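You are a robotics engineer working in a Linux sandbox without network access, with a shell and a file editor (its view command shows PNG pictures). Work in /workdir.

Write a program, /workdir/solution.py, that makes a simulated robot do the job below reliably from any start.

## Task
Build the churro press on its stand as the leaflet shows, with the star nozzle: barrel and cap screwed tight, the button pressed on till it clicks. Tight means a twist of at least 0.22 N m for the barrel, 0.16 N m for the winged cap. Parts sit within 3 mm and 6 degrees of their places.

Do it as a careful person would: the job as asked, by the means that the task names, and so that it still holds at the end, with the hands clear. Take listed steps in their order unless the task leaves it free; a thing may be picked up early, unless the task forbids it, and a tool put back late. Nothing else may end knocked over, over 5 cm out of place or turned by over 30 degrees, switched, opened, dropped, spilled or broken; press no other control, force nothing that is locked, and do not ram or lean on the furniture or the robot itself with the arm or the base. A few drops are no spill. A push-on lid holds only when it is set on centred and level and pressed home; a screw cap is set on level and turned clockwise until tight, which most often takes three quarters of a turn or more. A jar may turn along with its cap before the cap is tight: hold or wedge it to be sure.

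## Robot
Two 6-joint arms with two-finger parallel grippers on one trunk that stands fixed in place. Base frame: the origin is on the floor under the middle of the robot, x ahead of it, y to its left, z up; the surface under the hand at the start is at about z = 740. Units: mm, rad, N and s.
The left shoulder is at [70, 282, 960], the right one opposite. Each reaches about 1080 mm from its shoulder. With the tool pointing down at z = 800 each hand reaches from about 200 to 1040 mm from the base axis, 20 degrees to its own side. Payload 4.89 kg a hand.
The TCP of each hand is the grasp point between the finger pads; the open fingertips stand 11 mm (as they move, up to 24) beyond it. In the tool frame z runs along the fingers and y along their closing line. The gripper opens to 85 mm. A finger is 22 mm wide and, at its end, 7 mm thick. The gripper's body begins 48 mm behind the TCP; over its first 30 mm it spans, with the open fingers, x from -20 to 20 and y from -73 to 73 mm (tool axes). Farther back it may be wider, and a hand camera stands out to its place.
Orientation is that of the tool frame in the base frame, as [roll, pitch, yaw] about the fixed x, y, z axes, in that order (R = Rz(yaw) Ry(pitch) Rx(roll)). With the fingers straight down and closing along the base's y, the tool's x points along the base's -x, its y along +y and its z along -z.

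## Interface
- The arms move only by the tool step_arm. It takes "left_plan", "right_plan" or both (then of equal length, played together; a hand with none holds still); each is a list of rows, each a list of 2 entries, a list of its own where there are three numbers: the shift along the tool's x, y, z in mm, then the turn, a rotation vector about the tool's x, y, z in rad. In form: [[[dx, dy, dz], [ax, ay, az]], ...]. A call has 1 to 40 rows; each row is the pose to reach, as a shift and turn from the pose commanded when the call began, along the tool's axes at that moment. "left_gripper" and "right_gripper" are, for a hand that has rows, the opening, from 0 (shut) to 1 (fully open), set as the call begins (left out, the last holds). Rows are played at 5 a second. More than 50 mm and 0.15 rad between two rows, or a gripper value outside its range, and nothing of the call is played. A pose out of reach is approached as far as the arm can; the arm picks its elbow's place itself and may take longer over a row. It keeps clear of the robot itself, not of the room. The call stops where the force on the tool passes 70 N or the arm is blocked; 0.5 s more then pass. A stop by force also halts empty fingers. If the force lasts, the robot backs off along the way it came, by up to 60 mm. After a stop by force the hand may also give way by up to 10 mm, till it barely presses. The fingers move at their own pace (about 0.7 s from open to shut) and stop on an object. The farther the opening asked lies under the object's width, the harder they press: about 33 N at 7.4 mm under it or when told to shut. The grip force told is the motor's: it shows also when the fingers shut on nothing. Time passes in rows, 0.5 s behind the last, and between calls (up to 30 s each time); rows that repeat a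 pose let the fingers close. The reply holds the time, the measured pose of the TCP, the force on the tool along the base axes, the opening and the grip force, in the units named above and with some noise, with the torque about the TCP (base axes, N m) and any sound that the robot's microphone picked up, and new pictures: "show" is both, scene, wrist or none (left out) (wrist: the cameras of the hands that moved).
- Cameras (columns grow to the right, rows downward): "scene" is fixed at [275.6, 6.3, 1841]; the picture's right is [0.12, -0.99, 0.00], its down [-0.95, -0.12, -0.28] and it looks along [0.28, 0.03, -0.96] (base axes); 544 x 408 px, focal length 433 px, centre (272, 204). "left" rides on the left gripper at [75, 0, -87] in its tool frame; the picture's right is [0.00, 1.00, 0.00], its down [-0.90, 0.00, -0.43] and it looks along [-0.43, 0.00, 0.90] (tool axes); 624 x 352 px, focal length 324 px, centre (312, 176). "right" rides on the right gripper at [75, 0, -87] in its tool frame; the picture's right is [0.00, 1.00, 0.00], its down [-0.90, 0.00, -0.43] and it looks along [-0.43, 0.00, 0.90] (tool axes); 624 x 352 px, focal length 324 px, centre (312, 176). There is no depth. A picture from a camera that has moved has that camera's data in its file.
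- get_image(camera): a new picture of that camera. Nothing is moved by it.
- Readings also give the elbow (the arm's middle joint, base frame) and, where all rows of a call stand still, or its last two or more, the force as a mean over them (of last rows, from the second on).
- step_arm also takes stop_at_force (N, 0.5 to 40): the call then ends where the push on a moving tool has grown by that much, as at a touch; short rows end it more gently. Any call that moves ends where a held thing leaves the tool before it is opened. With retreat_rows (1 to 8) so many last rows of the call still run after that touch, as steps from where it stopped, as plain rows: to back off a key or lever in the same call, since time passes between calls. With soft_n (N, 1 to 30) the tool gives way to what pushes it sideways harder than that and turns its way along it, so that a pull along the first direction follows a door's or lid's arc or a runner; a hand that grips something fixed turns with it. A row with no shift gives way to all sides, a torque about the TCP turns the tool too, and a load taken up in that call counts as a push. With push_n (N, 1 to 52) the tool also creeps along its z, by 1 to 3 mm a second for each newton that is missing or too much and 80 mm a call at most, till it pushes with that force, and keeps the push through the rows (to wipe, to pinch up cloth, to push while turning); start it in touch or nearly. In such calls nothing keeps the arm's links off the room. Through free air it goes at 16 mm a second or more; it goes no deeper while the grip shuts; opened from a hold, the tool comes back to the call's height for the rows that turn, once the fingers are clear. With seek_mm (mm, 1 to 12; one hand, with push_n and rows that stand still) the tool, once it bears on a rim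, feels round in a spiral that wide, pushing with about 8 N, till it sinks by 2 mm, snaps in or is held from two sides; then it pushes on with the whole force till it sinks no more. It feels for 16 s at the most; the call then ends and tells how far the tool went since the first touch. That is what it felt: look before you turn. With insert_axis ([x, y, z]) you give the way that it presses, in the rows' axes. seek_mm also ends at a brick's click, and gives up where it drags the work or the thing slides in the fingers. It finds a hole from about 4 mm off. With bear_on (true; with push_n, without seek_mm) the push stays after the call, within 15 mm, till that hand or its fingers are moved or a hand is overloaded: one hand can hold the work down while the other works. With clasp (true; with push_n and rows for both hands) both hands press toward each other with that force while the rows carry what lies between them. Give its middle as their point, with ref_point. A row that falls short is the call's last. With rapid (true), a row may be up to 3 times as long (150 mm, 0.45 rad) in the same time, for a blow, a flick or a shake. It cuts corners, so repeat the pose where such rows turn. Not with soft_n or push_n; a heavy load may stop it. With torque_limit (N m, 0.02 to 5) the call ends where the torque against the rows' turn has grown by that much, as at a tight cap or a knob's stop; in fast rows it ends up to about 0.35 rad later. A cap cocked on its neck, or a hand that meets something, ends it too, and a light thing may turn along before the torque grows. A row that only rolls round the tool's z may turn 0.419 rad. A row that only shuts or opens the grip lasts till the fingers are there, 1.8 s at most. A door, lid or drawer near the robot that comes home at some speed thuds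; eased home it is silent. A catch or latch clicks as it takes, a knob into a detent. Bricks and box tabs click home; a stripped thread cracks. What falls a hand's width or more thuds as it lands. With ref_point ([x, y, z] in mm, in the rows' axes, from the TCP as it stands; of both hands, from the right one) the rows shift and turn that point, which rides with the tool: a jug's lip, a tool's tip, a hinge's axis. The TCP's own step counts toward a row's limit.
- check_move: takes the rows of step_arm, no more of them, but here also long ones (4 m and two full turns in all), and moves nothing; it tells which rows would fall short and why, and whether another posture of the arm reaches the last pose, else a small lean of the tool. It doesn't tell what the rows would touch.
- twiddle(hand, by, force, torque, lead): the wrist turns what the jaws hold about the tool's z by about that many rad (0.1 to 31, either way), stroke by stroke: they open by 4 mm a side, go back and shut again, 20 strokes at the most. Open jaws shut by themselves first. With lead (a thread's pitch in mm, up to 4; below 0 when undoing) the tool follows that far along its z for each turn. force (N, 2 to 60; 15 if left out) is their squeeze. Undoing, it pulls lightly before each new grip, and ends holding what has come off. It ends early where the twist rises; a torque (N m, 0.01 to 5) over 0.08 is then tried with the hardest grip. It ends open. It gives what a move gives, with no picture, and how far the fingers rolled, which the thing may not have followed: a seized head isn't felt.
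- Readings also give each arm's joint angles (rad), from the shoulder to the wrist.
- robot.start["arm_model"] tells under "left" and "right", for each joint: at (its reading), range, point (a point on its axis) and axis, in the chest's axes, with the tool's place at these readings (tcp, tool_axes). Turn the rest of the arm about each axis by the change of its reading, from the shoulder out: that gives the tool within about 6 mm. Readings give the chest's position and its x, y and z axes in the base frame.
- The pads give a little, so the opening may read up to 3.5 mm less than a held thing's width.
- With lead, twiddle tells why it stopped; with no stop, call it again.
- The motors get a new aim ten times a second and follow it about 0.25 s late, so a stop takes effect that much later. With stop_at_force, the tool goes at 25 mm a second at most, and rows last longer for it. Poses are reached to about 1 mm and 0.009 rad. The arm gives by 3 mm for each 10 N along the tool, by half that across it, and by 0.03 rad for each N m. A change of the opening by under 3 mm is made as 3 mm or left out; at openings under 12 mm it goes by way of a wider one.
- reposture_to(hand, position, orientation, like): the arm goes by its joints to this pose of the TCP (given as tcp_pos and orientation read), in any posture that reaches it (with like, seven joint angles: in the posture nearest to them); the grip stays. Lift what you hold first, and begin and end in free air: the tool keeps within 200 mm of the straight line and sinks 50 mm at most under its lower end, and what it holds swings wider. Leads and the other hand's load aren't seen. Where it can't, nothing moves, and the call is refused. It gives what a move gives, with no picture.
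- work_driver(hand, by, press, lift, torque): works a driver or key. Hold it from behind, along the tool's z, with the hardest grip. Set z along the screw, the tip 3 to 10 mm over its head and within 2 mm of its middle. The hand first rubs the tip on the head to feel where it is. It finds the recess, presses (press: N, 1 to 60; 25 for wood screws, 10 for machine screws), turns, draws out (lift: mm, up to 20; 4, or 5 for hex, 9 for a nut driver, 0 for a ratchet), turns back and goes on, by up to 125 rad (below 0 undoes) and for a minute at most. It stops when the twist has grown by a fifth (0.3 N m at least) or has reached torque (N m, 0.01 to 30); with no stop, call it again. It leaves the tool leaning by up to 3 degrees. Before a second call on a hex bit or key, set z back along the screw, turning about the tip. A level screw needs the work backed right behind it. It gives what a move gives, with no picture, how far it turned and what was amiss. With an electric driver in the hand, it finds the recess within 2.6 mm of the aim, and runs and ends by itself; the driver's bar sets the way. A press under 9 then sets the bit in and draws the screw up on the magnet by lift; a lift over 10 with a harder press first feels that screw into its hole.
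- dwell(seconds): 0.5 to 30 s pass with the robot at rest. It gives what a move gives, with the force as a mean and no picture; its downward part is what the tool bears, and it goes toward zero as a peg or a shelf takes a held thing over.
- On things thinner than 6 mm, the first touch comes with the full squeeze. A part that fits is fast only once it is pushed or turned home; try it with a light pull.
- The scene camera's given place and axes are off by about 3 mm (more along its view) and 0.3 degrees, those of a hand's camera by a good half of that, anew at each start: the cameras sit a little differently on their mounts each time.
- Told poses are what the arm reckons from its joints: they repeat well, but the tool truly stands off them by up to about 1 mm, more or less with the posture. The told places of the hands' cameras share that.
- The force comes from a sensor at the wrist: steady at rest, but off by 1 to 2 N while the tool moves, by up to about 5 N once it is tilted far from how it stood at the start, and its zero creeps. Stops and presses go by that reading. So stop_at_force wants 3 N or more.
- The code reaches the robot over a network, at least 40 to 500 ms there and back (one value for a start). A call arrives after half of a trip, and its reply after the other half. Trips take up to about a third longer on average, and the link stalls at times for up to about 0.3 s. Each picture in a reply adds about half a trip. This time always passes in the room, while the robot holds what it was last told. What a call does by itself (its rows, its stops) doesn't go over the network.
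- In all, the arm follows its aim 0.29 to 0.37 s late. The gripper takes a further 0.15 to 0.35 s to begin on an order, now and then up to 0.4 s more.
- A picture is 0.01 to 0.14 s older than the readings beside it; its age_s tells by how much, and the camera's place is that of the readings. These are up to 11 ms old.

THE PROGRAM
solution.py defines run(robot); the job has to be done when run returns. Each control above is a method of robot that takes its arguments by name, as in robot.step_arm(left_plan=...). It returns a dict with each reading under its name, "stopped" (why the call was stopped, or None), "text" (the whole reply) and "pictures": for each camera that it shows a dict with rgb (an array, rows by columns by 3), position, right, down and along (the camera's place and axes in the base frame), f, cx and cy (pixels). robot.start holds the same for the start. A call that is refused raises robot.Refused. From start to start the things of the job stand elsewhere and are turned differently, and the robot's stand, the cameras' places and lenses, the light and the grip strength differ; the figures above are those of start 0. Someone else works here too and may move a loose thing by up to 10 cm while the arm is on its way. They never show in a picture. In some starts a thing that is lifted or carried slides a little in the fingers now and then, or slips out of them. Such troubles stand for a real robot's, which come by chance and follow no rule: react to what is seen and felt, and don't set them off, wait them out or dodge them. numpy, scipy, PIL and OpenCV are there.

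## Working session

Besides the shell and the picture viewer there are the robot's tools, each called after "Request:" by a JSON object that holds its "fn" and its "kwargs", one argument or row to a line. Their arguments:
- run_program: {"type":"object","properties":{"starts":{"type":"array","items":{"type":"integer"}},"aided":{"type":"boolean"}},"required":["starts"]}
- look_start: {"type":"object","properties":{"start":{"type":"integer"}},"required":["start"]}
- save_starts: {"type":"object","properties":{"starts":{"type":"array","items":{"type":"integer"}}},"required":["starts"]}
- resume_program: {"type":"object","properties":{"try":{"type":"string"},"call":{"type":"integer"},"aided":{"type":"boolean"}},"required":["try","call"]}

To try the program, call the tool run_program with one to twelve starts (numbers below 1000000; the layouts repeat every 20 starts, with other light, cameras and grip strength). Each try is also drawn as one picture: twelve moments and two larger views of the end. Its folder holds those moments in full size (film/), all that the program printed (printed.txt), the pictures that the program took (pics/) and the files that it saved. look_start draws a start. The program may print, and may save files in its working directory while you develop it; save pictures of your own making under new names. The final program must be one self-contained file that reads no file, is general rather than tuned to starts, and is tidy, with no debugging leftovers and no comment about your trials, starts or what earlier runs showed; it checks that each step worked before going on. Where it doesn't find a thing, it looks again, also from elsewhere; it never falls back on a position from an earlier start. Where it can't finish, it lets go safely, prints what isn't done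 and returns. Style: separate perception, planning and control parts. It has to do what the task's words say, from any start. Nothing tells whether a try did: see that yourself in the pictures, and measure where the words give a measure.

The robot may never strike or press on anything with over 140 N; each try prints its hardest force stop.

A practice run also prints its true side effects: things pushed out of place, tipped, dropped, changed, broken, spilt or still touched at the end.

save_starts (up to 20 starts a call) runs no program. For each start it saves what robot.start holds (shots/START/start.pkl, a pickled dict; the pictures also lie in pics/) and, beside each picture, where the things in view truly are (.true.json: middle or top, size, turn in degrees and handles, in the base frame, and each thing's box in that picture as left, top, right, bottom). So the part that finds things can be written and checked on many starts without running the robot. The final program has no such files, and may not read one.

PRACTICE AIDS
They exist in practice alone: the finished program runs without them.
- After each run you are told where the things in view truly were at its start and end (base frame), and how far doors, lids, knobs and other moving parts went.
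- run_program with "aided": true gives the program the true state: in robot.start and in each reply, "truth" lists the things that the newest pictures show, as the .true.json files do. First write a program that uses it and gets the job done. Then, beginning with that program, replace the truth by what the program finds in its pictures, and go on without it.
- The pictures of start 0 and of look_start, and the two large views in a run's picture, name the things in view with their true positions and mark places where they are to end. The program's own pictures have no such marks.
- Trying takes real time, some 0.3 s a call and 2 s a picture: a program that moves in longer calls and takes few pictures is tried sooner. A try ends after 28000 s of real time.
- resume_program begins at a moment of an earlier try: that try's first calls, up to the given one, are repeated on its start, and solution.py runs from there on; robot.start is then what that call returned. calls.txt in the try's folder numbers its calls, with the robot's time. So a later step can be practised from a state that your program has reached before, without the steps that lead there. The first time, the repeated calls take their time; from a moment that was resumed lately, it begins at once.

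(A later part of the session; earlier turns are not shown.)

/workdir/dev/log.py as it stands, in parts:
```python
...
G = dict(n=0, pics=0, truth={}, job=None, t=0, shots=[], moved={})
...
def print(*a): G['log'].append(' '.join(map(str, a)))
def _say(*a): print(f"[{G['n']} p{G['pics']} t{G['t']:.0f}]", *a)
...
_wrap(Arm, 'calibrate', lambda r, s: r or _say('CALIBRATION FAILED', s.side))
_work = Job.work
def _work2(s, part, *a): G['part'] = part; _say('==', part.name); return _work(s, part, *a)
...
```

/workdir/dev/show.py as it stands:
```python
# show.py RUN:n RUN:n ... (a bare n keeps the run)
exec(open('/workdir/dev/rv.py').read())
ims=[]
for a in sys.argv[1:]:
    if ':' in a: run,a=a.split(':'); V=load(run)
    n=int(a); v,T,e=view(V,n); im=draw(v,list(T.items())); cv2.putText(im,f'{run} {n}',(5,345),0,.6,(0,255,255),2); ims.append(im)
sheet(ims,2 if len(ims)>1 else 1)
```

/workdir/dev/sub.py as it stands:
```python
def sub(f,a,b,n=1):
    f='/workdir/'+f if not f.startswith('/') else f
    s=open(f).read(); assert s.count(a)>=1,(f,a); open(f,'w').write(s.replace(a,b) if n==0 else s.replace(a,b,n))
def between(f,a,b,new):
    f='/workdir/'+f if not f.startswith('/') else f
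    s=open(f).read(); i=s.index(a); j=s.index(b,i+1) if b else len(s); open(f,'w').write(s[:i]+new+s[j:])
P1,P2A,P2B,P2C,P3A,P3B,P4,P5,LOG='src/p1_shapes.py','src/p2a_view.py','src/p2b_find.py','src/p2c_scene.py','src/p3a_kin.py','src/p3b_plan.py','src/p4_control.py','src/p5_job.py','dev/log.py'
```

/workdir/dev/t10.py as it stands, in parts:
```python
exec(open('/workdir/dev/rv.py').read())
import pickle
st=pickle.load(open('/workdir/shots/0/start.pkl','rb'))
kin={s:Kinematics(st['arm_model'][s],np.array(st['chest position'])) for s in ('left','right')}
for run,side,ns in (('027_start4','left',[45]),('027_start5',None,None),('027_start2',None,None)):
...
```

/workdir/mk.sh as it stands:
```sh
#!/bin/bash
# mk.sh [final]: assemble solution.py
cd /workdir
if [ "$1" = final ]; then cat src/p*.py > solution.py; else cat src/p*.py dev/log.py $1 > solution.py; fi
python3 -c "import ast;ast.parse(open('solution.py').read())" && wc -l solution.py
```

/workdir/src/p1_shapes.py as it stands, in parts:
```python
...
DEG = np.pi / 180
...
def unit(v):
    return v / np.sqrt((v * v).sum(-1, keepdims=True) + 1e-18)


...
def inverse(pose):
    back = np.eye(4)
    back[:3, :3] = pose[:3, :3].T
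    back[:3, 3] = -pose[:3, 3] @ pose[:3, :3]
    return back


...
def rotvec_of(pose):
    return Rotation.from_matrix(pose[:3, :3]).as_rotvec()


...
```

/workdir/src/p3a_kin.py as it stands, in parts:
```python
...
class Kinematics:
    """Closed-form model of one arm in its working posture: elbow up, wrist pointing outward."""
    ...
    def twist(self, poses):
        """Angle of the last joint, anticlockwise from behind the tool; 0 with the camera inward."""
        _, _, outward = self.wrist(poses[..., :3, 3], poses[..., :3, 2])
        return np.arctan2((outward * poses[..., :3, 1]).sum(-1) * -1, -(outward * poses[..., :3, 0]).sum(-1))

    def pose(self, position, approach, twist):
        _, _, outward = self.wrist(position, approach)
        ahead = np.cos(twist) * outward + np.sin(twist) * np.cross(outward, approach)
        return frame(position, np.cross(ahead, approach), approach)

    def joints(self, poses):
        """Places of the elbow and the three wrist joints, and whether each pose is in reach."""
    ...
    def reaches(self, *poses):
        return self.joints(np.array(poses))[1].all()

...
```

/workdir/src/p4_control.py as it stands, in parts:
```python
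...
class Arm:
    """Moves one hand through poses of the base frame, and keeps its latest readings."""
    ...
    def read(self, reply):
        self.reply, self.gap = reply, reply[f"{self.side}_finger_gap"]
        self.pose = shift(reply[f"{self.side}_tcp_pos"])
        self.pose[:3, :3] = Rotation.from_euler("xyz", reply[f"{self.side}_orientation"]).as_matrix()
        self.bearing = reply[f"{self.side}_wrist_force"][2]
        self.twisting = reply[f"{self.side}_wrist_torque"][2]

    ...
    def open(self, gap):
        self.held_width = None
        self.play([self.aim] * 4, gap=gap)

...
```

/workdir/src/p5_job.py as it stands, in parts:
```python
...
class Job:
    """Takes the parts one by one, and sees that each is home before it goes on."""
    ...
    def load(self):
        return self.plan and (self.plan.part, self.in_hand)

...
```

Request:
{"fn": "run_program", "kwargs": {
  "starts": [4,6,7,8,9,10,11,12],
  "aided": true
}}

```text
start 4: the program ran to its end; ended at 759 s after 342 calls; force stops 0; side effects: none; picture: runs/028_start4/film.png
truly, at the start (base frame, mm): churro press stand middle [834.0, 42.0, 753.0], turned -22.0 degrees; nozzle ring middle [543.0, 258.0, 754.0], turned -80.0 degrees; star nozzle middle [650.0, 232.0, 745.0], turned -80.0 degrees; white seal middle [680.0, 423.0, 754.0], turned -122.0 degrees; plunger middle [648.0, 129.0, 837.0], turned -106.0 degrees; wooden handle middle [726.0, -193.0, 748.0], turned -103.0 degrees; barrel middle [569.0, -195.0, 764.0], turned 105.0 degrees; winged cap middle [547.0, 25.0, 749.0], turned -21.0 degrees; black button middle [490.0, 164.0, 748.0], turned 112.0 degrees; round nozzle middle [670.0, 310.0, 745.0], turned -90.0 degrees; seal rest middle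 [680.0, 423.0, 746.0], turned -122.0 degrees; square nozzle middle [750.0, 355.0, 745.0], turned -90.0 degrees; leaflet middle [930.0, 418.0, 873.0], turned -82.0 degrees
truly, at the end (base frame, mm): churro press stand middle [815.0, 63.0, 753.0], turned -22.0 degrees; nozzle ring middle [815.0, 63.0, 770.0], turned -84.0 degrees; wooden handle middle [816.0, 63.0, 951.0], turned -21.0 degrees; barrel middle [815.0, 63.0, 840.0], turned 71.0 degrees; winged cap middle [815.0, 63.0, 902.0], turned -21.0 degrees; black button middle [815.0, 63.0, 967.0], turned 107.0 degrees
[342 p66 t759] END built 9 cpu 41

start 6: the program ran to its end; ended at 895 s after 338 calls; force stops 0; side effects: none; picture: runs/028_start6/film.png
truly, at the start (base frame, mm): churro press stand middle [725.0, 102.0, 753.0], turned -99.0 degrees; nozzle ring middle [590.0, 258.0, 754.0], turned -143.0 degrees; star nozzle middle [523.0, 379.0, 745.0], turned -95.0 degrees; white seal middle [627.0, 392.0, 754.0], turned -122.0 degrees; plunger middle [641.0, -25.0, 837.0], turned 132.0 degrees; wooden handle middle [878.0, -70.0, 748.0], turned 2.0 degrees; barrel middle [758.0, -267.0, 764.0], turned -22.0 degrees; winged cap middle [897.0, 48.0, 749.0], turned 9.0 degrees; black button middle [577.0, -6.0, 748.0], turned 115.0 degrees; seal rest middle [627.0, 392.0, 746.0], turned -122.0 degrees; round nozzle middle [720.0, 310.0, 745.0], turned -90.0 degrees; square nozzle middle [800.0, 355.0, 745.0], turned -90.0 degrees; leaflet middle [989.0, 431.0, 873.0], turned -92.0 degrees
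truly, at the end (base frame, mm): churro press stand middle [725.0, 102.0, 753.0], turned -99.0 degrees; nozzle ring middle [725.0, 102.0, 770.0], turned -161.0 degrees; plunger middle [725.0, 102.0, 872.0], turned 151.0 degrees; wooden handle middle [878.0, -70.0, 748.0], turned 2.0 degrees; barrel middle [725.0, 102.0, 840.0], turned -4.0 degrees; winged cap middle [897.0, 48.0, 749.0], turned 9.0 degrees; black button middle [577.0, -6.0, 748.0], turned 115.0 degrees; round nozzle middle [720.0, 310.0, 745.0], turned -90.0 degrees; square nozzle middle [800.0, 355.0, 745.0], turned -90.0 degrees; leaflet middle [989.0, 431.0, 873.0], turned -92.0 degrees
ed cap: the arm didn't get where it was sent: it fell short
winged cap: the arm didn't get where it was sent: it fell short
Stopped, because the winged cap couldn't be put in place. Not done: winged cap, wooden handle, button
[338 p81 t894] END built 6 cpu 78

start 7: the program ran to its end; ended at 249 s after 121 calls; force stops 0; side effects: none; picture: runs/028_start7/film.png
truly, at the start (base frame, mm): churro press stand middle [698.0, 120.0, 753.0], turned 176.0 degrees; nozzle ring middle [368.0, 263.0, 754.0], turned 96.0 degrees; star nozzle middle [575.0, 238.0, 745.0], turned -73.0 degrees; white seal middle [546.0, 368.0, 754.0], turned -121.0 degrees; plunger middle [567.0, -26.0, 837.0], turned 73.0 degrees; wooden handle middle [516.0, 84.0, 748.0], turned -49.0 degrees; barrel middle [416.0, -242.0, 764.0], turned -153.0 degrees; winged cap middle [736.0, -99.0, 749.0], turned 139.0 degrees; black button middle [484.0, -71.0, 748.0], turned 101.0 degrees; seal rest middle [546.0, 368.0, 746.0], turned -121.0 degrees; round nozzle middle [670.0, 310.0, 745.0], turned -90.0 degrees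; square nozzle middle [750.0, 355.0, 745.0], turned -90.0 degrees
truly, at the end (base frame, mm): churro press stand middle [698.0, 120.0, 753.0], turned 176.0 degrees; nozzle ring middle [698.0, 120.0, 770.0], turned 57.0 degrees; star nozzle middle [698.0, 120.0, 765.0], turned -78.0 degrees; white seal middle [697.0, 121.0, 773.0], turned -146.0 degrees; plunger middle [567.0, -26.0, 837.0], turned 73.0 degrees; wooden handle middle [516.0, 84.0, 748.0], turned -49.0 degrees; barrel middle [416.0, -242.0, 764.0], turned -153.0 degrees; winged cap middle [736.0, -99.0, 749.0], turned 139.0 degrees; black button middle [484.0, -71.0, 748.0], turned 101.0 degrees; seal rest middle [545.0, 368.0, 746.0], turned -121.0 degrees
l: the arm didn't get where it was sent: it fell short
barrel: the arm didn't get where it was sent: it fell short
Stopped, because the barrel couldn't be put in place. Not done: barrel, plunger, winged cap, wooden handle, bu
[120 p27 t248] END built 4 cpu 36

start 8: the program ran to its end; ended at 751 s after 327 calls; force stops 0; side effects: none; picture: runs/028_start8/film.png
truly, at the start (base frame, mm): churro press stand middle [613.0, 5.0, 753.0], turned 149.0 degrees; nozzle ring middle [790.0, 38.0, 754.0], turned 170.0 degrees; star nozzle middle [610.0, 161.0, 745.0], turned -142.0 degrees; white seal middle [697.0, 320.0, 754.0], turned -112.0 degrees; plunger middle [777.0, -346.0, 837.0], turned -132.0 degrees; wooden handle middle [423.0, -90.0, 748.0], turned -43.0 degrees; barrel middle [532.0, -342.0, 764.0], turned 179.0 degrees; winged cap middle [746.0, -230.0, 749.0], turned 65.0 degrees; black button middle [660.0, -361.0, 748.0], turned 179.0 degrees; round nozzle middle [720.0, 160.0, 745.0], turned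 -90.0 degrees; square nozzle middle [800.0, 205.0, 745.0], turned -90.0 degrees; seal rest middle [697.0, 320.0, 746.0], turned -112.0 degrees
truly, at the end (base frame, mm): churro press stand middle [613.0, 5.0, 753.0], turned 149.0 degrees; nozzle ring middle [613.0, 5.0, 770.0], turned 148.0 degrees; star nozzle middle [612.0, 5.0, 765.0], turned -154.0 degrees; white seal middle [612.0, 6.0, 772.0], turned -147.0 degrees; wooden handle middle [613.0, 5.0, 951.0], turned -32.0 degrees; barrel middle [613.0, 5.0, 840.0], turned -163.0 degrees; winged cap middle [613.0, 5.0, 902.0], turned -32.0 degrees; black button middle [613.0, 5.0, 967.0], turned -141.0 degrees
barrel: it doesn't lie still
[327 p67 t751] END built 9 cpu 47

start 9: the program ran to its end; ended at 990 s after 393 calls; force stops 0; side effects: none; picture: runs/028_start9/film.png
truly, at the start (base frame, mm): churro press stand middle [849.0, -36.0, 753.0], turned -106.0 degrees; nozzle ring middle [570.0, 215.0, 754.0], turned -7.0 degrees; star nozzle middle [528.0, 409.0, 745.0], turned 84.0 degrees; white seal middle [625.0, 358.0, 754.0], turned -60.0 degrees; plunger middle [732.0, -251.0, 837.0], turned 50.0 degrees; wooden handle middle [442.0, -70.0, 748.0], turned 38.0 degrees; barrel middle [759.0, 118.0, 764.0], turned -155.0 degrees; winged cap middle [576.0, -380.0, 749.0], turned 71.0 degrees; black button middle [690.0, -53.0, 748.0], turned 99.0 degrees; seal rest middle [625.0, 358.0, 746.0], turned -60.0 degrees; round nozzle middle [720.0, 210.0, 745.0], turned -90.0 degrees; square nozzle middle [800.0, 255.0, 745.0], turned -90.0 degrees
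truly, at the end (base frame, mm): churro press stand middle [825.0, -133.0, 753.0], turned -107.0 degrees; nozzle ring middle [825.0, -133.0, 770.0], turned -49.0 degrees; plunger middle [825.0, -133.0, 872.0], turned 49.0 degrees; wooden handle middle [825.0, -133.0, 951.0], turned 71.0 degrees; barrel middle [825.0, -133.0, 840.0], turned -163.0 degrees; winged cap middle [825.0, -133.0, 902.0], turned 71.0 degrees; black button middle [825.0, -133.0, 967.0], turned 90.0 degrees
stand: the fingers closed to 0 mm instead of 70
star nozzle: it slipped out of the fingers
[393 p78 t990] END built 9 cpu 54

start 10: the program ran to its end; ended at 710 s after 316 calls; force stops 0; side effects: none; picture: runs/028_start10/film.png
truly, at the start (base frame, mm): churro press stand middle [563.0, 27.0, 753.0], turned -19.0 degrees; nozzle ring middle [709.0, 118.0, 754.0], turned 28.0 degrees; star nozzle middle [762.0, -17.0, 745.0], turned 140.0 degrees; white seal middle [542.0, 189.0, 754.0], turned -58.0 degrees; plunger middle [843.0, -201.0, 837.0], turned -28.0 degrees; wooden handle middle [468.0, -125.0, 748.0], turned -31.0 degrees; barrel middle [671.0, -333.0, 764.0], turned -126.0 degrees; winged cap middle [673.0, -142.0, 749.0], turned 100.0 degrees; black button middle [504.0, -292.0, 748.0], turned -57.0 degrees; seal rest middle [542.0, 189.0, 746.0], turned -58.0 degrees; round nozzle middle [670.0, 210.0, 745.0], turned -90.0 degrees; square nozzle middle [750.0, 255.0, 745.0], turned -90.0 degrees
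truly, at the end (base frame, mm): churro press stand middle [563.0, 27.0, 753.0], turned -20.0 degrees; nozzle ring middle [563.0, 27.0, 770.0], turned 39.0 degrees; star nozzle middle [563.0, 27.0, 765.0], turned 142.0 degrees; white seal middle [563.0, 28.0, 772.0], turned -88.0 degrees; wooden handle middle [563.0, 27.0, 951.0], turned -17.0 degrees; barrel middle [563.0, 27.0, 840.0], turned -74.0 degrees; winged cap middle [563.0, 27.0, 902.0], turned 163.0 degrees; black button middle [563.0, 27.0, 967.0], turned -28.0 degrees
[316 p61 t710] END built 9 cpu 39

start 11: the program ran to its end; ended at 1640 s after 583 calls; force stops 0; side effects: none; picture: runs/028_start11/film.png
truly, at the start (base frame, mm): churro press stand middle [897.0, 11.0, 753.0], turned 4.0 degrees; nozzle ring middle [776.0, 462.0, 754.0], turned -134.0 degrees; star nozzle middle [664.0, 126.0, 745.0], turned -119.0 degrees; white seal middle [600.0, 300.0, 754.0], turned -116.0 degrees; plunger middle [756.0, 110.0, 837.0], turned -101.0 degrees; wooden handle middle [569.0, -283.0, 748.0], turned -90.0 degrees; barrel middle [561.0, 58.0, 764.0], turned 98.0 degrees; winged cap middle [696.0, -115.0, 749.0], turned 19.0 degrees; black button middle [835.0, -166.0, 748.0], turned 7.0 degrees; seal rest middle [600.0, 300.0, 746.0], turned -116.0 degrees; round nozzle middle [720.0, 260.0, 745.0], turned -90.0 degrees; square nozzle middle [800.0, 305.0, 745.0], turned -90.0 degrees; leaflet middle [955.0, 365.0, 873.0], turned -95.0 degrees
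truly, at the end (base frame, mm): churro press stand middle [772.0, -8.0, 753.0], turned 4.0 degrees; nozzle ring middle [772.0, -8.0, 770.0], turned -178.0 degrees; plunger middle [773.0, -8.0, 872.0], turned -108.0 degrees; wooden handle middle [773.0, -9.0, 951.0], turned -6.0 degrees; barrel middle [772.0, -8.0, 840.0], turned 68.0 degrees; winged cap middle [772.0, -8.0, 902.0], turned -5.0 degrees; black button middle [773.0, -8.0, 967.0], turned 24.0 degrees
t doesn't lie still
barrel: it doesn't lie still
barrel: it doesn't lie still
barrel: it doesn't lie still
barrel: it doesn't lie still
barrel: it doesn't lie still
barrel: it doesn't lie still
barrel: it doesn't lie still
[583 p177 t1640] END built 9 cpu 215

start 12: the program ran to its end; ended at 660 s after 310 calls; force stops 0; side effects: none; picture: runs/028_start12/film.png
truly, at the start (base frame, mm): churro press stand middle [691.0, 11.0, 753.0], turned -90.0 degrees; nozzle ring middle [540.0, 174.0, 754.0], turned -83.0 degrees; star nozzle middle [463.0, 259.0, 745.0], turned 58.0 degrees; white seal middle [629.0, 316.0, 754.0], turned -62.0 degrees; plunger middle [704.0, -167.0, 837.0], turned 171.0 degrees; wooden handle middle [571.0, -114.0, 748.0], turned -73.0 degrees; barrel middle [895.0, 5.0, 764.0], turned -89.0 degrees; winged cap middle [926.0, -167.0, 749.0], turned -82.0 degrees; black button middle [534.0, -226.0, 748.0], turned -85.0 degrees; round nozzle middle [670.0, 210.0, 745.0], turned -90.0 degrees; seal rest middle [629.0, 316.0, 746.0], turned -62.0 degrees; square nozzle middle [750.0, 255.0, 745.0], turned -90.0 degrees
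truly, at the end (base frame, mm): churro press stand middle [691.0, 11.0, 753.0], turned -90.0 degrees; nozzle ring middle [691.0, 11.0, 770.0], turned -91.0 degrees; star nozzle middle [690.0, 10.0, 765.0], turned 43.0 degrees; white seal middle [691.0, 9.0, 772.0], turned -96.0 degrees; plunger middle [691.0, 10.0, 872.0], turned 178.0 degrees; wooden handle middle [691.0, 10.0, 951.0], turned -94.0 degrees; barrel middle [691.0, 11.0, 840.0], turned -57.0 degrees; winged cap middle [691.0, 11.0, 902.0], turned -94.0 degrees; black button middle [691.0, 10.0, 967.0], turned -63.0 degrees
[310 p60 t660] END built 9 cpu 41
```

```bash
cd /workdir && python3 dev/st.py 028
```

```text
028_start4 ring@p13:OTHER MOVED stand [814.0, 62.0, 769.0] [815.0, 63.0, 753.0] | ring@p16:slid(0.1,0.1,4.8;-0.2,0.5,-0.) | nozzle@p20:notfound | t759 END built 9 cpu 41 
028_start6 stock missing [] rest 10.5s [('seal rest', 'err[-8.6  5.6  0. ] tilt0/0')] standyaw -99 -99.0 | barrel@p28:notfound | "barrel: it doesn't lie still" | "winged cap: the arm didn't get where it was sent: it fell short" | cap@p55:! stopped in row 17 (left hand): the arm was blocked (forearm on something outside)   | "winged cap: the arm didn't get where it was sent: stopped in row 17 (left hand):" | "winged cap: the arm didn't get where it was sent: it fell short" | "Stopped, because the winged cap couldn't be put in place. Not done: winged cap, " | t894 END built 6 cpu 78 
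028_start7 stock missing [] rest 9.8s [('seal rest', 'err[-10.7   6.3   0.1] tilt0/0')] standyaw 176 176.0 | ring@p12:slid(0.5,-0.1,3.5;0.2,0.3,0.2) | "barrel: the arm didn't get where it was sent: it fell short" | "Stopped, because the barrel couldn't be put in place. Not done: barrel, plunger," | t248 END built 4 cpu 36 
028_start8 ring@p11:slid(-0.5,-0.3,2.9;0.6,-0.4,-0.1) | ring@p13:seek | "barrel: it doesn't lie still" | barrel@p37:slid(-1.6,-0.4,2.6;0.,-0.2,0.2) | handle@p59:slid(0.1,0.,2.9;-0.,0.6,0.) | t751 END built 9 cpu 47 
028_start9 "stand: the fingers closed to 0 mm instead of 70" | ring@p15:OTHER MOVED stand [825.0, -132.0, 770.0] [825.0, -133.0, 753.0] | nozzle@p27:! stopped in row 16 (right hand): the held thing left the tool   | "star nozzle: it slipped out of the fingers" | handle@p70:slid(-0.1,-0.,3.2;-0.,0.1,-0.) | t990 END built 9 cpu 54 
028_start10 stock missing ['seal'] NOREST 10.9s [] standyaw -19 -19.0 | stock missing [] NOREST 0.2s [('seal', 'err[  9.6  12.3 -11.5] tilt0/0')] standyaw -19 -19.0 | t710 END built 9 cpu 39 
028_start11 stand@p11:! stopped in row 8 (left hand): the held thing left the tool   | "stand: it slipped out of the fingers" | seal@p27:! stopped in row 18 (left hand): the held thing left the tool   | "seal: it slipped out of the fingers" | barrel@p37:slid(-0.2,0.2,-1.1;-0.,3.3,0.1) | barrel@p37:! stopped in row 14 (right hand): the held thing left the tool   | "barrel: it slipped out of the fingers" | barrel@p40:notfound | "barrel: it doesn't lie still" | barrel@p49:notfound | "barrel: it doesn't lie still" | barrel@p58:notfound | "barrel: it doesn't lie still" | ... | plunger@p158:slid(1.3,0.1,5.6;-0.,-0.2,0.) | t1640 END built 9 cpu 215 
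028_start12 seal@p23:slid(-0.8,0.,-2.4;-0.,-1.7,0.) | t660 END built 9 cpu 41 
```

```bash
cd /workdir && sed -n '/== winged/,$p' runs/028_start6/log.txt | head -24 | cut -c1-150; echo; sed -n '/== barrel/,$p' runs/028_start7/log.txt | head -10 | cut -c1-150; echo;  sed -n '/== barrel/,$p' runs/028_start8/log.txt | head -24 | cut -c1-150; echo; sed -n '/== stand/,/== nozzle/p' runs/028_start9/log.txt | cut -c1-150; sed -n '/== stand/,/== nozzle/p' runs/028_start11/log.txt | cut -c1-150; sed -n '/== barrel/,$p' runs/028_start11/log.txt | head -24 | cut -c1-150; tail -3 runs/028_start7/calls.txt | cut -c1-300
```

```text
[220 p51 t572] == winged cap
[220 p51 t572]  plan None 0.0s
[220 p51 t572]  plan ('left', False, 'lean15', array([718.5, -71.8, 744. ])) 0.1s
[222 p52 t576]  find winged cap True 0.49 err[ 1.7 -0.1 -0.2] tilt0/0 0.6s
[222 p52 t576]  plan None 0.0s
[222 p52 t576]  plan ('left', False, 'lean15', array([718.7, -72.1, 744. ])) 0.1s
winged cap: the arm didn't get where it was sent: it fell short
[223 p52 t582]  plan None 0.0s
[223 p52 t582]  plan ('left', False, 'lean15', array([718.7, -72.1, 744. ])) 0.1s
winged cap: the arm didn't get where it was sent: it fell short
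[224 p52 t586]  plan None 0.0s
[224 p52 t586]  plan ('left', False, 'lean15', array([718.7, -72.1, 744. ])) 0.1s
[226 p53 t590]  find winged cap True 0.50 err[ 1.5  0.4 -0.2] tilt0/0 0.7s
[226 p53 t590]  plan None 0.0s
[226 p53 t590]  plan ('left', False, 'lean15', array([718.5, -71.6, 744. ])) 0.1s
[228 p54 t597]  find winged cap True 0.41 err[ 1.2  0.3 -0.1] tilt0/0 0.8s
winged cap: the arm didn't get where it was sent: it fell short
[230 p54 t602]  plan None 0.0s
[230 p54 t602]  plan ('left', False, 'lean15', array([718.2, -71.7, 744. ])) 0.1s
winged cap: the arm didn't get where it was sent: it fell short
[231 p54 t604]  plan None 0.0s
[231 p54 t604]  plan ('left', False, 'lean15', array([718.2, -71.7, 744. ])) 0.1s
[234 p55 t612]  find winged cap True 0.49 err[ 1.7  0.4 -0.2] tilt0/0 0.6s
[234 p55 t612]  plan None 0.0s

[85 p26 t181] == barrel
[85 p26 t181]  plan None 0.0s
[85 p26 t181]  plan ('right', False, 'lean45', array([ 416.1, -242. ,  744. ])) 0.4s
[89 p27 t192]  find barrel True 0.40 err[ 0.5 -0.2 -0.4] tilt90/90 0.3s
[89 p27 t192]  plan None 0.0s
[89 p27 t192]  plan ('right', False, 'lean45', array([ 416.5, -242.2,  744. ])) 0.5s
barrel: the arm didn't get where it was sent: it fell short
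[90 p27 t198]  plan None 0.0s
[90 p27 t198]  plan ('right', False, 'lean45', array([ 416.5, -242.2,  744. ])) 0.5s
barrel: the arm didn't get where it was sent: it fell short

[89 p26 t199] == barrel
[89 p26 t199]  plan None 0.0s
[89 p26 t199]  plan ('right', False, 'lean45', array([ 532.2, -342. ,  744. ])) 0.4s
[93 p27 t211]  find barrel True 0.37 err[ 0.1 -0.2 -0.5] tilt90/90 0.3s
[93 p27 t211]  plan None 0.0s
[93 p27 t211]  plan ('right', False, 'lean45', array([ 532.1, -342.2,  744. ])) 0.4s
[95 p28 t217]  find barrel True 0.33 err[-81.1   0.3  -0.7] tilt90/90 0.4s
[95 p28 t217]  plan None 0.0s
[95 p28 t217]  plan ('right', False, 'lean45', array([ 450.9, -341.7,  744. ])) 0.5s
[97 p29 t223]  find barrel True 0.56 err[ 0.2 -0.4 -0.5] tilt90/90 0.3s
[97 p29 t223]  plan None 0.0s
[97 p29 t223]  plan ('right', False, 'lean45', array([ 532.2, -342.4,  744. ])) 0.4s
[99 p30 t229]  find barrel True 0.34 err[-81.3   0.5  -0.7] tilt90/90 0.1s
[99 p30 t229]  plan None 0.0s
[99 p30 t229]  plan ('right', False, 'lean45', array([ 450.7, -341.5,  744. ])) 0.4s
[101 p31 t234]  find barrel True 0.54 err[ 0.2 -0.5 -0.5] tilt90/90 0.2s
barrel: it doesn't lie still
[101 p31 t234]  plan None 0.0s
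[101 p31 t234]  plan ('right', False, 'lean45', array([ 532.2, -342.5,  744. ])) 0.4s
[103 p32 t240]  find barrel True 0.37 err[-0.1 -0.4 -0.5] tilt90/90 0.3s
[103 p32 t240]  plan None 0.0s
[103 p32 t240]  plan ('right', False, 'lean45', array([ 531.9, -342.4,  744. ])) 0.5s
[105 p33 t246]  find barrel True 0.33 err[-81.1   0.6  -0.6] tilt90/90 0.3s
[105 p33 t246]  plan None 0.0s

[19 p8 t47] == stand
[19 p8 t47]  plan ('right', False, 'lean1', array([809.7, -55.7, 742. ])) 0.1s
[21 p9 t64]  find stand True 0.49 err[ 0.4 -0.1 -2.3] tilt0/0 0.6s
[21 p9 t64]  plan ('right', False, 'lean0', array([809.4, -56.1, 742. ])) 0.1s
[23 p10 t71]  find stand True 0.54 err[ 0.  -0.2 -1. ] tilt0/0 0.7s
stand: the fingers closed to 0 mm instead of 70
[27 p10 t81]  plan ('right', False, 'lean0', array([809. , -56.2, 742. ])) 0.1s
[30 p11 t89]  find stand True 0.47 err[-0.2 -0.5 -1.4] tilt0/0 0.6s
[30 p11 t89]  plan ('right', False, 'lean0', array([ 823.8, -132.5,  742. ])) 0.1s
[32 p12 t96]  find stand True 0.52 err[-0.3  0.  -1. ] tilt0/0 0.6s
[36 p12 t105]  shut 70.0 30.5
[38 p13 t108]  hand 0.52 d [-0.1  0.1 -0. ] [ 0.  -0.  -0.1] err[-0.  -0.1 -0.8] tilt0/0
[40 p14 t112]  hand 0.53 d [-0. -0. -0.] [-0.   0.   0.1] err[-0.6 -0.5 -1.4] tilt0/0
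[42 p14 t116]  touch False z739.0 [ -1.7  -2.6 -10.2]
[44 p14 t120] == nozzle ring
[19 p8 t47] == stand
[19 p8 t47]  plan ('left', False, 'lean15', array([778.3,  -9.2, 742. ])) 0.1s
[24 p9 t74]  find stand True 0.49 err[ 0.9 -0.4 -1.5] tilt0/0 0.6s
[24 p9 t74]  plan ('left', False, 'lean15', array([777.9,  -9.4, 742. ])) 0.1s
[26 p10 t81]  find stand True 0.57 err[ 0.2  0.2 -0.4] tilt0/0 0.4s
[30 p10 t90]  shut 70.0 28.2
[32 p11 t92]  hand 0.32 d [-0.2 -0.  -0. ] [ 0. -0.  0.] err[ 0.2  0.4 -0.6] tilt0/0
[33 p11 t96]   ! stopped in row 8 (left hand): the held thing left the tool  
stand: it slipped out of the fingers
[37 p12 t107]  find stand True 0.48 err[ 0.5  0.  -0.9] tilt0/0 0.4s
[37 p12 t107] == nozzle ring
[117 p34 t295] == barrel
[117 p34 t295]  plan None 0.0s
[117 p34 t295]  plan ('right', False, 'lean45', array([561.3,  58. , 744. ])) 0.4s
[122 p35 t312]  find barrel True 0.47 err[ 0.  -0.5 -0. ] tilt90/90 0.2s
[122 p35 t312]  plan None 0.0s
[122 p35 t312]  plan ('right', False, 'lean45', array([561. ,  57.5, 744. ])) 0.4s
[124 p36 t318]  find barrel True 0.53 err[ 0.3  0.  -0.1] tilt90/90 0.2s
[128 p36 t329]  shut 46.8 28.6
[130 p37 t332]  hand SLID 0.34 d [-0.2  0.2 -1.1] [-0.   3.3  0.1] err[ 0.8  0.4 -2.9] tilt94/90
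[131 p37 t336]   ! stopped in row 14 (right hand): the held thing left the tool  
barrel: it slipped out of the fingers
[135 p38 t346]  find barrel True 0.50 err[ 0.2 -0.3 -0.5] tilt90/90 1.5s
[135 p38 t346]  plan None 0.0s
[135 p38 t346]  plan ('right', False, 'lean45', array([586.2, 101.7, 744. ])) 0.3s
[137 p39 t351]  find barrel True 0.50 err[ 0.4 -0.4 -0.4] tilt90/90 2.1s
[137 p39 t351]  plan None 0.0s
[137 p39 t351]  plan ('right', False, 'lean45', array([586.4, 101.6, 744. ])) 0.5s
[139 p40 t359]  find barrel False 0.33  0.1s
[141 p41 t365]  find barrel True 0.49 err[-0.1 -0.5 -0.4] tilt90/90 2.1s
[141 p41 t365]  plan None 0.0s
[141 p41 t365]  plan ('right', False, 'lean45', array([585.9, 101.5, 744. ])) 0.4s
[143 p42 t373]  find barrel False 0.12  0.1s
[145 p43 t379]  find barrel True 0.51 err[ 0.1  0.1 -0.3] tilt90/90 1.3s
[145 p43 t379]  plan None 0.0s
118 245.5 s step_arm
119 247.3 s step_arm
120 248.3 s step_arm
```

```bash
cd /workdir && cat > /tmp/e.py <<'EOF'
exec(open('/workdir/dev/sub.py').read())
sub(LOG,"_work = Job.work",'''_move = Arm.move
def _move2(s, *goals, **k):
    try: return _move(s, *goals, **k)
    except Mishap as m:
        if 'get where' in str(m):
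            _say('SHORT', s.side, 'goal', goals[-1][:3, 3], (goals[-1][:3, 2] * 100).round(), 'twist', np.degrees(s.kinematics.twist(goals[-1])).round(), 'at', s.pose[:3, 3], 'q', np.degrees(s.reply[s.side + '_joint angles']), 'elbow', s.reply[s.side + '_elbow'], '|', ' / '.join(l for l in s.reply['text'].split('\\n') if not l.startswith(('left', 'right', 'chest', 't:')))[:400])
            G['short'] = G.get('short', 0) + 1
            if G['short'] > 4: raise RuntimeError('often short')
        raise
Arm.move = _move2
_work = Job.work''')
EOF
python3 /tmp/e.py; ./mk.sh; python3 dev/show.py 028_start8:28 29 028_start11:40 42 028_start10:7 21; python3 -c "
import pickle,numpy as np
st=pickle.load(open('/workdir/shots/0/start.pkl','rb'))
print(np.degrees(st['arm_model']['right']['range']).round())"
```

```text
1847 solution.py
[[-170.  170.]
 [ -95.  112.]
 [   0.    0.]
 [   2.  164.]
 [ -66.  273.]
 [-170.  170.]
 [-175.  175.]]
```

View /workdir/tmp/a.png

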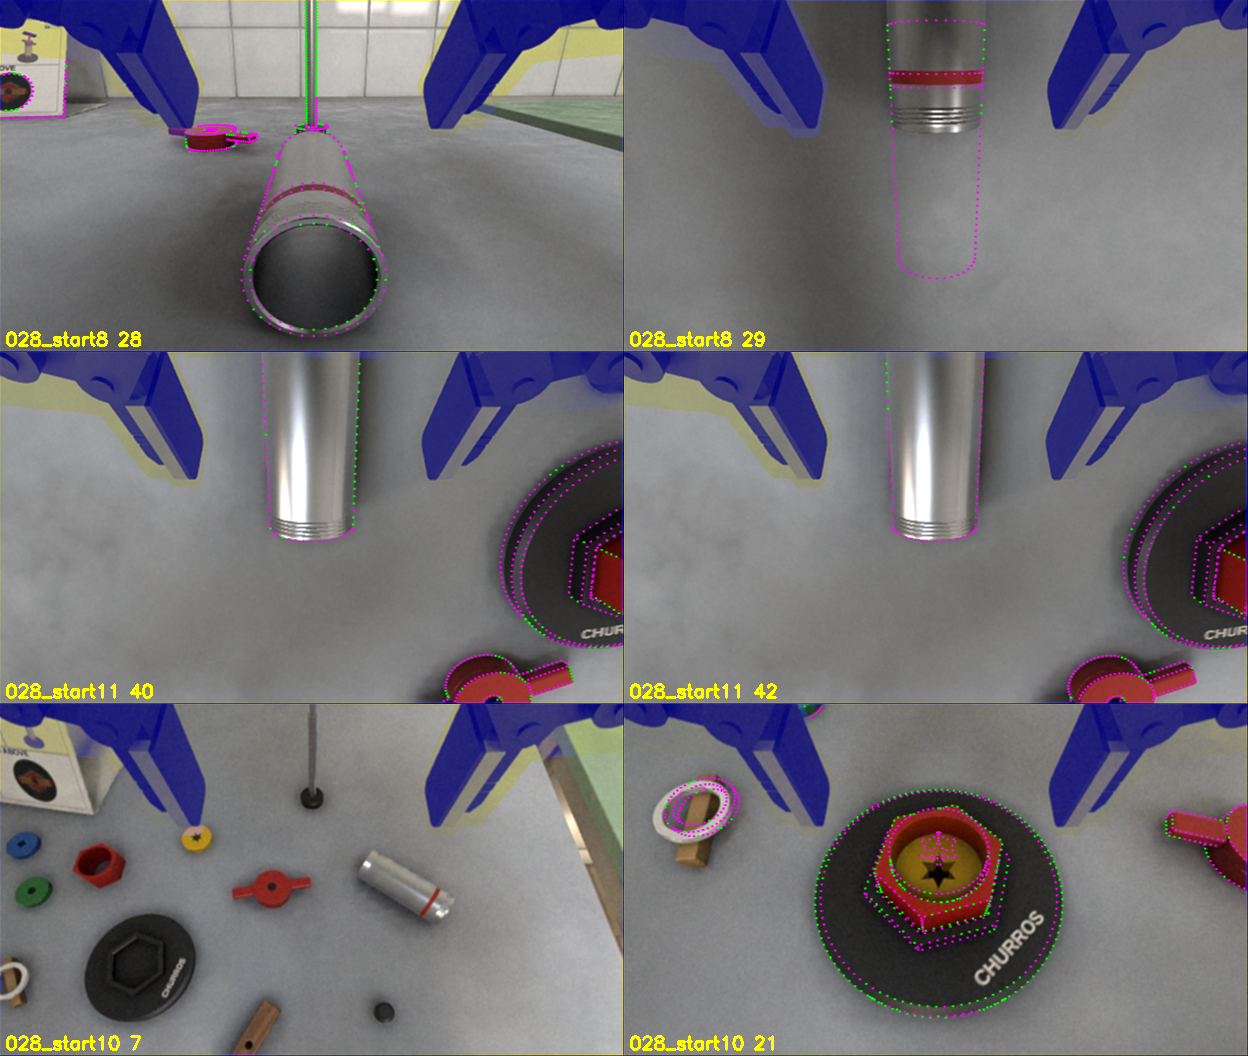

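Request:
{"fn": "run_program", "kwargs": {
  "starts": [6,7],
  "aided": true
}}

```text
start 6: the program ran to its end; ended at 617 s after 235 calls; force stops 0; side effects: churro plunger is still touched; picture: runs/029_start6/film.png
truly, at the start (base frame, mm): churro press stand middle [725.0, 102.0, 753.0], turned -99.0 degrees; nozzle ring middle [590.0, 258.0, 754.0], turned -143.0 degrees; star nozzle middle [523.0, 379.0, 745.0], turned -95.0 degrees; white seal middle [627.0, 392.0, 754.0], turned -122.0 degrees; plunger middle [641.0, -25.0, 837.0], turned 132.0 degrees; wooden handle middle [878.0, -70.0, 748.0], turned 2.0 degrees; barrel middle [758.0, -267.0, 764.0], turned -22.0 degrees; winged cap middle [897.0, 48.0, 749.0], turned 9.0 degrees; black button middle [577.0, -6.0, 748.0], turned 115.0 degrees; seal rest middle [627.0, 392.0, 746.0], turned -122.0 degrees; round nozzle middle [720.0, 310.0, 745.0], turned -90.0 degrees; square nozzle middle [800.0, 355.0, 745.0], turned -90.0 degrees; leaflet middle [989.0, 431.0, 873.0], turned -92.0 degrees
truly, at the end (base frame, mm): churro press stand middle [725.0, 102.0, 753.0], turned -99.0 degrees; nozzle ring middle [725.0, 102.0, 770.0], turned -161.0 degrees; wooden handle middle [878.0, -70.0, 748.0], turned 2.0 degrees; barrel middle [725.0, 102.0, 840.0], turned -3.0 degrees; winged cap middle [897.0, 48.0, 749.0], turned 9.0 degrees; black button middle [577.0, -6.0, 748.0], turned 115.0 degrees; round nozzle middle [720.0, 310.0, 745.0], turned -90.0 degrees; square nozzle middle [800.0, 355.0, 745.0], turned -90.0 degrees; leaflet middle [989.0, 431.0, 873.0], turned -92.0 degrees; seal rest middle [628.0, 392.0, 746.0], turned -122.0 degrees
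ll short
winged cap: the arm didn't get where it was sent: it fell short
winged cap: the arm didn't get where it was sent: it fell short
winged cap: the arm didn't get where it was sent: it fell short
[235 p57 t617] END built 6 cpu 39 RuntimeError: often short

start 7: the program ran to its end; ended at 203 s after 94 calls; force stops 0; side effects: none; picture: runs/029_start7/film.png
truly, at the start (base frame, mm): churro press stand middle [698.0, 120.0, 753.0], turned 176.0 degrees; nozzle ring middle [368.0, 263.0, 754.0], turned 96.0 degrees; star nozzle middle [575.0, 238.0, 745.0], turned -73.0 degrees; white seal middle [546.0, 368.0, 754.0], turned -121.0 degrees; plunger middle [567.0, -26.0, 837.0], turned 73.0 degrees; wooden handle middle [516.0, 84.0, 748.0], turned -49.0 degrees; barrel middle [416.0, -242.0, 764.0], turned -153.0 degrees; winged cap middle [736.0, -99.0, 749.0], turned 139.0 degrees; black button middle [484.0, -71.0, 748.0], turned 101.0 degrees; seal rest middle [546.0, 368.0, 746.0], turned -121.0 degrees; round nozzle middle [670.0, 310.0, 745.0], turned -90.0 degrees; square nozzle middle [750.0, 355.0, 745.0], turned -90.0 degrees
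truly, at the end (base frame, mm): churro press stand middle [698.0, 120.0, 753.0], turned 176.0 degrees; nozzle ring middle [698.0, 121.0, 770.0], turned 56.0 degrees; star nozzle middle [697.0, 121.0, 765.0], turned -79.0 degrees; white seal middle [697.0, 122.0, 773.0], turned -144.0 degrees; plunger middle [567.0, -26.0, 837.0], turned 73.0 degrees; wooden handle middle [516.0, 84.0, 748.0], turned -49.0 degrees; barrel middle [481.0, -193.0, 764.0], turned -62.0 degrees; winged cap middle [736.0, -99.0, 749.0], turned 139.0 degrees; black button middle [484.0, -71.0, 748.0], turned 101.0 degrees; seal rest middle [546.0, 368.0, 746.0], turned -121.0 degrees
s sent: it fell short
barrel: the arm didn't get where it was sent: it fell short
barrel: the arm didn't get where it was sent: it fell short
barrel: the arm didn't get where it was sent: it fell short
[94 p27 t203] END built 4 cpu 21 RuntimeError: often short
```

```bash
cd /workdir && grep -h SHORT runs/029*/log.txt | cut -c1-520 | sed -n '1,4p;6,7p'
```

```text
[219 p53 t576] SHORT left goal [894.6  49.7 795.5] [ 24.  -9. -97.] twist -6.0 at [896.7  48.4 807.4] q [ 15.   62.9   0.   48.2 126.5  88.2  -5.9] elbow [423.0, 314.8, 1154.1] | the left forearm leant on something, up to 45 N / hardest press of base, trunk or arm so far: 45 N
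[220 p53 t577] SHORT left goal [896.1  49.  843. ] [ 25.  -9. -96.] twist -6.0 at [894.9  49.  831.7] q [ 15.1  61.2   0.   47.4 123.4  88.2  -5.8] elbow [418.0, 315.9, 1164.8] | the left forearm leant on something, up to 47 N / hardest press of base, trunk or arm so far: 47 N
[227 p55 t596] SHORT left goal [894.8  49.5 795.5] [ 24.  -9. -97.] twist -6.0 at [896.3  48.6 806.7] q [ 15.   62.9   0.   48.1 126.3  88.2  -6. ] elbow [424.0, 315.1, 1153.0] | the left forearm leant on something, up to 46 N / hardest press of base, trunk or arm so far: 47 N
[228 p55 t598] SHORT left goal [895.7  49.2 842.5] [ 24.  -9. -97.] twist -6.0 at [894.6  49.4 831.6] q [ 15.   61.2   0.   47.5 123.5  88.3  -6. ] elbow [418.0, 317.1, 1165.1] | the left forearm leant on something, up to 48 N / hardest press of base, trunk or arm so far: 47 N
[90 p27 t196] SHORT right goal [ 427.1 -236.9  822.5] [ 63.  31. -71.] twist 25.0 at [ 436.5 -246.5  822.3] q [ -5.7  21.9   0.  159.4 213.8  71.6 -20.4] elbow [218.0, -429.1, 1354.0] | 
[91 p27 t198] SHORT right goal [ 322.3 -289.1 1030. ] [  -0.   -0. -100.] twist -0.0 at [ 436.4 -246.3  822.5] q [ -5.7  21.8   0.  159.4 213.7  71.6 -20.4] elbow [217.9, -429.1, 1355.0] | 
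```

```bash
cd /workdir && cat > dev/x_reach.py <<'EOF'
def run(robot):
    rng = np.random.default_rng(1); out = []
    for side in ('left', 'right'):
        arm = Arm(robot, side); k = arm.kinematics; n = 0
        while n < 170:
            pos = np.array([rng.uniform(300, 950), rng.uniform(-450, 450), rng.uniform(750, 1100)])
            lean, az = rng.choice([0, 15, 30, 45, 50]) * DEG, rng.uniform(0, 2 * np.pi)
            app = np.array([np.sin(lean) * np.cos(az), np.sin(lean) * np.sin(az), -np.cos(lean)])
            pose = k.pose(pos, app, rng.uniform(-165, 165) * DEG)
            if abs(pose[2, 1]) > 0.3 or not k.reaches(pose): continue
            (el, f, s, t), _ = k.joints(pose[None]); st = np.linalg.norm(f - k.base)
            if st > 420 and rng.random() > 0.12: continue
            rows = k.between(arm.pose, pose, 60, 0.25)
            if not k.reaches(*rows) or len(rows) > 40: continue
            r = robot.check_move(**{side + '_plan': [[q[:3, 3].tolist(), rotvec_of(q).tolist()] for q in inverse(arm.pose) @ np.array(rows)]})
            out.append((side, pose, len(rows), r['text'])); n += 1
    _pickle.dump(out, open('reach.pkl', 'wb'))
EOF
./mk.sh dev/x_reach.py; ls runs/029_start6/film
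```

```text
1864 solution.py
00_0s.png
01_30s.png
02_65s.png
03_95s.png
04_121s.png
05_155s.png
06_200s.png
07_254s.png
08_324s.png
09_425s.png
10_526s.png
11_617s.png
```

Request:
{"fn": "run_program", "kwargs": {
  "starts": [7]
}}

```text
start 7: the program ran to its end; ended at 57 s after 340 calls; force stops 0; side effects: none; picture: runs/030_start7/film.png
truly, at the start (base frame, mm): churro press stand middle [698.0, 120.0, 753.0], turned 176.0 degrees; nozzle ring middle [368.0, 263.0, 754.0], turned 96.0 degrees; star nozzle middle [575.0, 238.0, 745.0], turned -73.0 degrees; white seal middle [546.0, 368.0, 754.0], turned -121.0 degrees; plunger middle [567.0, -26.0, 837.0], turned 73.0 degrees; wooden handle middle [516.0, 84.0, 748.0], turned -49.0 degrees; barrel middle [416.0, -242.0, 764.0], turned -153.0 degrees; winged cap middle [736.0, -99.0, 749.0], turned 139.0 degrees; black button middle [484.0, -71.0, 748.0], turned 101.0 degrees; seal rest middle [546.0, 368.0, 746.0], turned -121.0 degrees; round nozzle middle [670.0, 310.0, 745.0], turned -90.0 degrees; square nozzle middle [750.0, 355.0, 745.0], turned -90.0 degrees
truly, at the end (base frame, mm): churro press stand middle [698.0, 120.0, 753.0], turned 176.0 degrees; nozzle ring middle [368.0, 263.0, 754.0], turned 96.0 degrees; star nozzle middle [575.0, 238.0, 745.0], turned -73.0 degrees; white seal middle [546.0, 368.0, 754.0], turned -121.0 degrees; plunger middle [567.0, -26.0, 837.0], turned 73.0 degrees; wooden handle middle [516.0, 84.0, 748.0], turned -49.0 degrees; barrel middle [416.0, -242.0, 764.0], turned -153.0 degrees; winged cap middle [736.0, -99.0, 749.0], turned 139.0 degrees; black button middle [484.0, -71.0, 748.0], turned 101.0 degrees; seal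 rest middle [546.0, 368.0, 746.0], turned -121.0 degrees; round nozzle middle [670.0, 310.0, 745.0], turned -90.0 degrees; square nozzle middle [750.0, 355.0, 745.0], turned -90.0 degrees
```

```bash
cd /workdir && cat > dev/t11.py <<'EOF'
exec(open('/workdir/dev/rv.py').read())
import re,collections
st=pickle.load(open('/workdir/shots/0/start.pkl','rb'))
kin={s:Kinematics(st['arm_model'][s],np.array(st['chest position'])) for s in ('left','right')}
k=kin['left']; print(k.base,k.upper,k.fore,k.side_offset,k.wrist_offset,k.tool_length)
O=pickle.load(open('/workdir/runs/030_start7/reach.pkl','rb'))
rows=[]
for side,pose,n,text in O:
    k=kin[side]; (el,f,s,t),_=k.joints(pose[None]); s_=np.linalg.norm(f-k.base)
    T=[l for l in text.split('\n') if not l.startswith(('left_','right_','chest','t:'))]
    ok='fall short' not in text and 'falls short' not in text
    fore=unit(f[0]-el[0]); 
    rows.append((s_,ok,side,pose[:3,3].round(),(pose[:3,2]*100).round(),round(np.degrees(k.twist(pose))),round(np.degrees(np.arccos(fore@pose[:3,2]))),n,' / '.join(T)[:200]))
print(collections.Counter(re.sub(r'[\d.]+','N',r[-1])[:150] for r in rows).most_common(8))
rows.sort(key=lambda r:r[0])
bad=[r for r in rows if not r[1]]
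print(len(bad),len(rows))
for r in bad[:3]+bad[-12:]: print(round(r[0]),*r[2:-1],r[-1][:130])
print([ (lo,sum(1 for r in rows if lo<=r[0]<lo+25 and r[1]),sum(1 for r in rows if lo<=r[0]<lo+25 and not r[1])) for lo in range(100,450,25)])
EOF
python3 dev/t11.py
```

```text
[ 60.  419.9 960. ] 425.0222273163516 392.0460593147179 -134.13222 99.95647 241.99235999999993
[('every row is in reach', 313), ('right hand would fall short: row N, N (row N: the arm would meet the other arm; short by N mm and N rad; no clear posture reaches the last pose from h', 5), ('left hand would fall short: row N (row N: joint N at its end (N is at the shoulder); short by N mm and N rad; another posture of the arm reaches the l', 4), ('left hand would fall short: row N, N, N (row N: the arm would meet the other arm; short by N mm and N rad; no clear posture reaches the last pose from', 3), ("left hand would fall short: row N (row N: the arm would meet the robot's body; short by N mm and N rad; no clear posture reaches the last pose from he", 2), ('left hand would fall short: row N, N, N (row N: joint N at its end (N is at the shoulder); short by N mm and N rad; another posture of the arm reaches', 2), ('right hand would fall short: row N (row N: joint N at its end (N is at the shoulder); short by N mm and N rad; another posture of the arm reaches the ', 2), ("right hand would fall short: row N (row N: the arm would meet the robot's body; short by N mm and N rad; no clear posture reaches the last pose from h", 2)]
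27 340
124 right [ 447. -441.  809.] [ 61.  35. -71.] 101 45 7 right hand would fall short: row 7 (row 7: the arm would meet the robot's body; short by 43.0 mm and 0.087 rad; no clear posture r
139 left [390. 435. 751.] [ 24.   9. -97.] 46 19 7 left hand would fall short: row 7 (row 7: the arm would meet the robot's body; short by 19.0 mm and 0.087 rad; no clear posture re
144 right [ 452. -307.  836.] [ 71.  -3. -71.] 17 57 5 right hand would fall short: row 5 (row 5: the arm would meet the robot's body; short by 4.0 mm and 0.017 rad; no clear posture re
697 right [672. 113. 822.] [ 58. -51. -64.] 80 67 10 right hand would fall short: row 9, 10 (row 9: the arm would meet the other arm; short by 18.0 mm and 0.087 rad; no clear posture 
705 right [397. 197. 942.] [ 23. -44. -87.] -147 93 8 right hand would fall short: row 8 (row 8: the arm would meet the other arm; short by 58.0 mm and 0.209 rad; another posture of th
709 right [516. 222. 755.] [ 12. -23. -97.] -157 68 9 right hand would fall short: row 8, 9 (row 8: the arm would meet the other arm; short by 37.0 mm and 0.14 rad; no clear posture re
709 left [ 545. -192.  954.] [  -0.    0. -100.] -71 78 10 left hand would fall short: row 9, 10 (row 9: the arm would meet the other arm; short by 6.0 mm and 0.017 rad; no clear posture re
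715 right [345. 295. 999.] [   0.   -0. -100.] -133 83 10 right hand would fall short: row 9, 10 (row 9: the arm would meet the other arm; short by 25.0 mm and 0.07 rad; no clear posture r
716 right [398. 292. 951.] [  -0.    0. -100.] -47 79 10 right hand would fall short: row 9, 10 (row 9: the arm would meet the other arm; short by 17.0 mm and 0.0 rad; no clear posture re
717 right [409. 362. 906.] [ -6.  25. -97.] 125 64 14 right hand would fall short: row 13, 14 (row 13: the arm would meet the other arm; short by 23.0 mm and 0.105 rad; no clear postur
748 left [ 532. -319.  934.] [ -5. -25. -97.] 43 72 11 left hand would fall short: row 9, 10, 11 (row 9: the arm would meet the other arm; short by 49.0 mm and 0.035 rad; no clear postu
751 left [ 398. -270.  977.] [  9.  24. -97.] -44 96 10 left hand would fall short: row 8, 9, 10 (row 8: the arm would meet the other arm; short by 28.0 mm and 0.07 rad; no clear posture
773 right [552. 374. 795.] [ 22.  13. -97.] 134 60 15 right hand would fall short: row 11, 12, 13, 14, 15 (row 11: the arm would meet the other arm; short by 7.0 mm and 0.035 rad; no c
784 right [516. 392. 811.] [ 25.   6. -97.] -135 67 11 right hand would fall short: row 8, 9, 10, 11 (row 8: the arm would meet the other arm; short by 23.0 mm and 0.052 rad; no clear p
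796 left [ 592. -275.  819.] [-24.  -8. -97.] 62 92 11 left hand would fall short: row 9, 10, 11 (row 9: the arm would meet the other arm; short by 58.0 mm and 0.07 rad; no clear postur
[(100, 0, 1), (125, 0, 2), (150, 5, 0), (175, 5, 1), (200, 10, 0), (225, 13, 1), (250, 20, 0), (275, 22, 0), (300, 30, 1), (325, 27, 1), (350, 36, 1), (375, 36, 1), (400, 31, 0), (425, 3, 1)]
```

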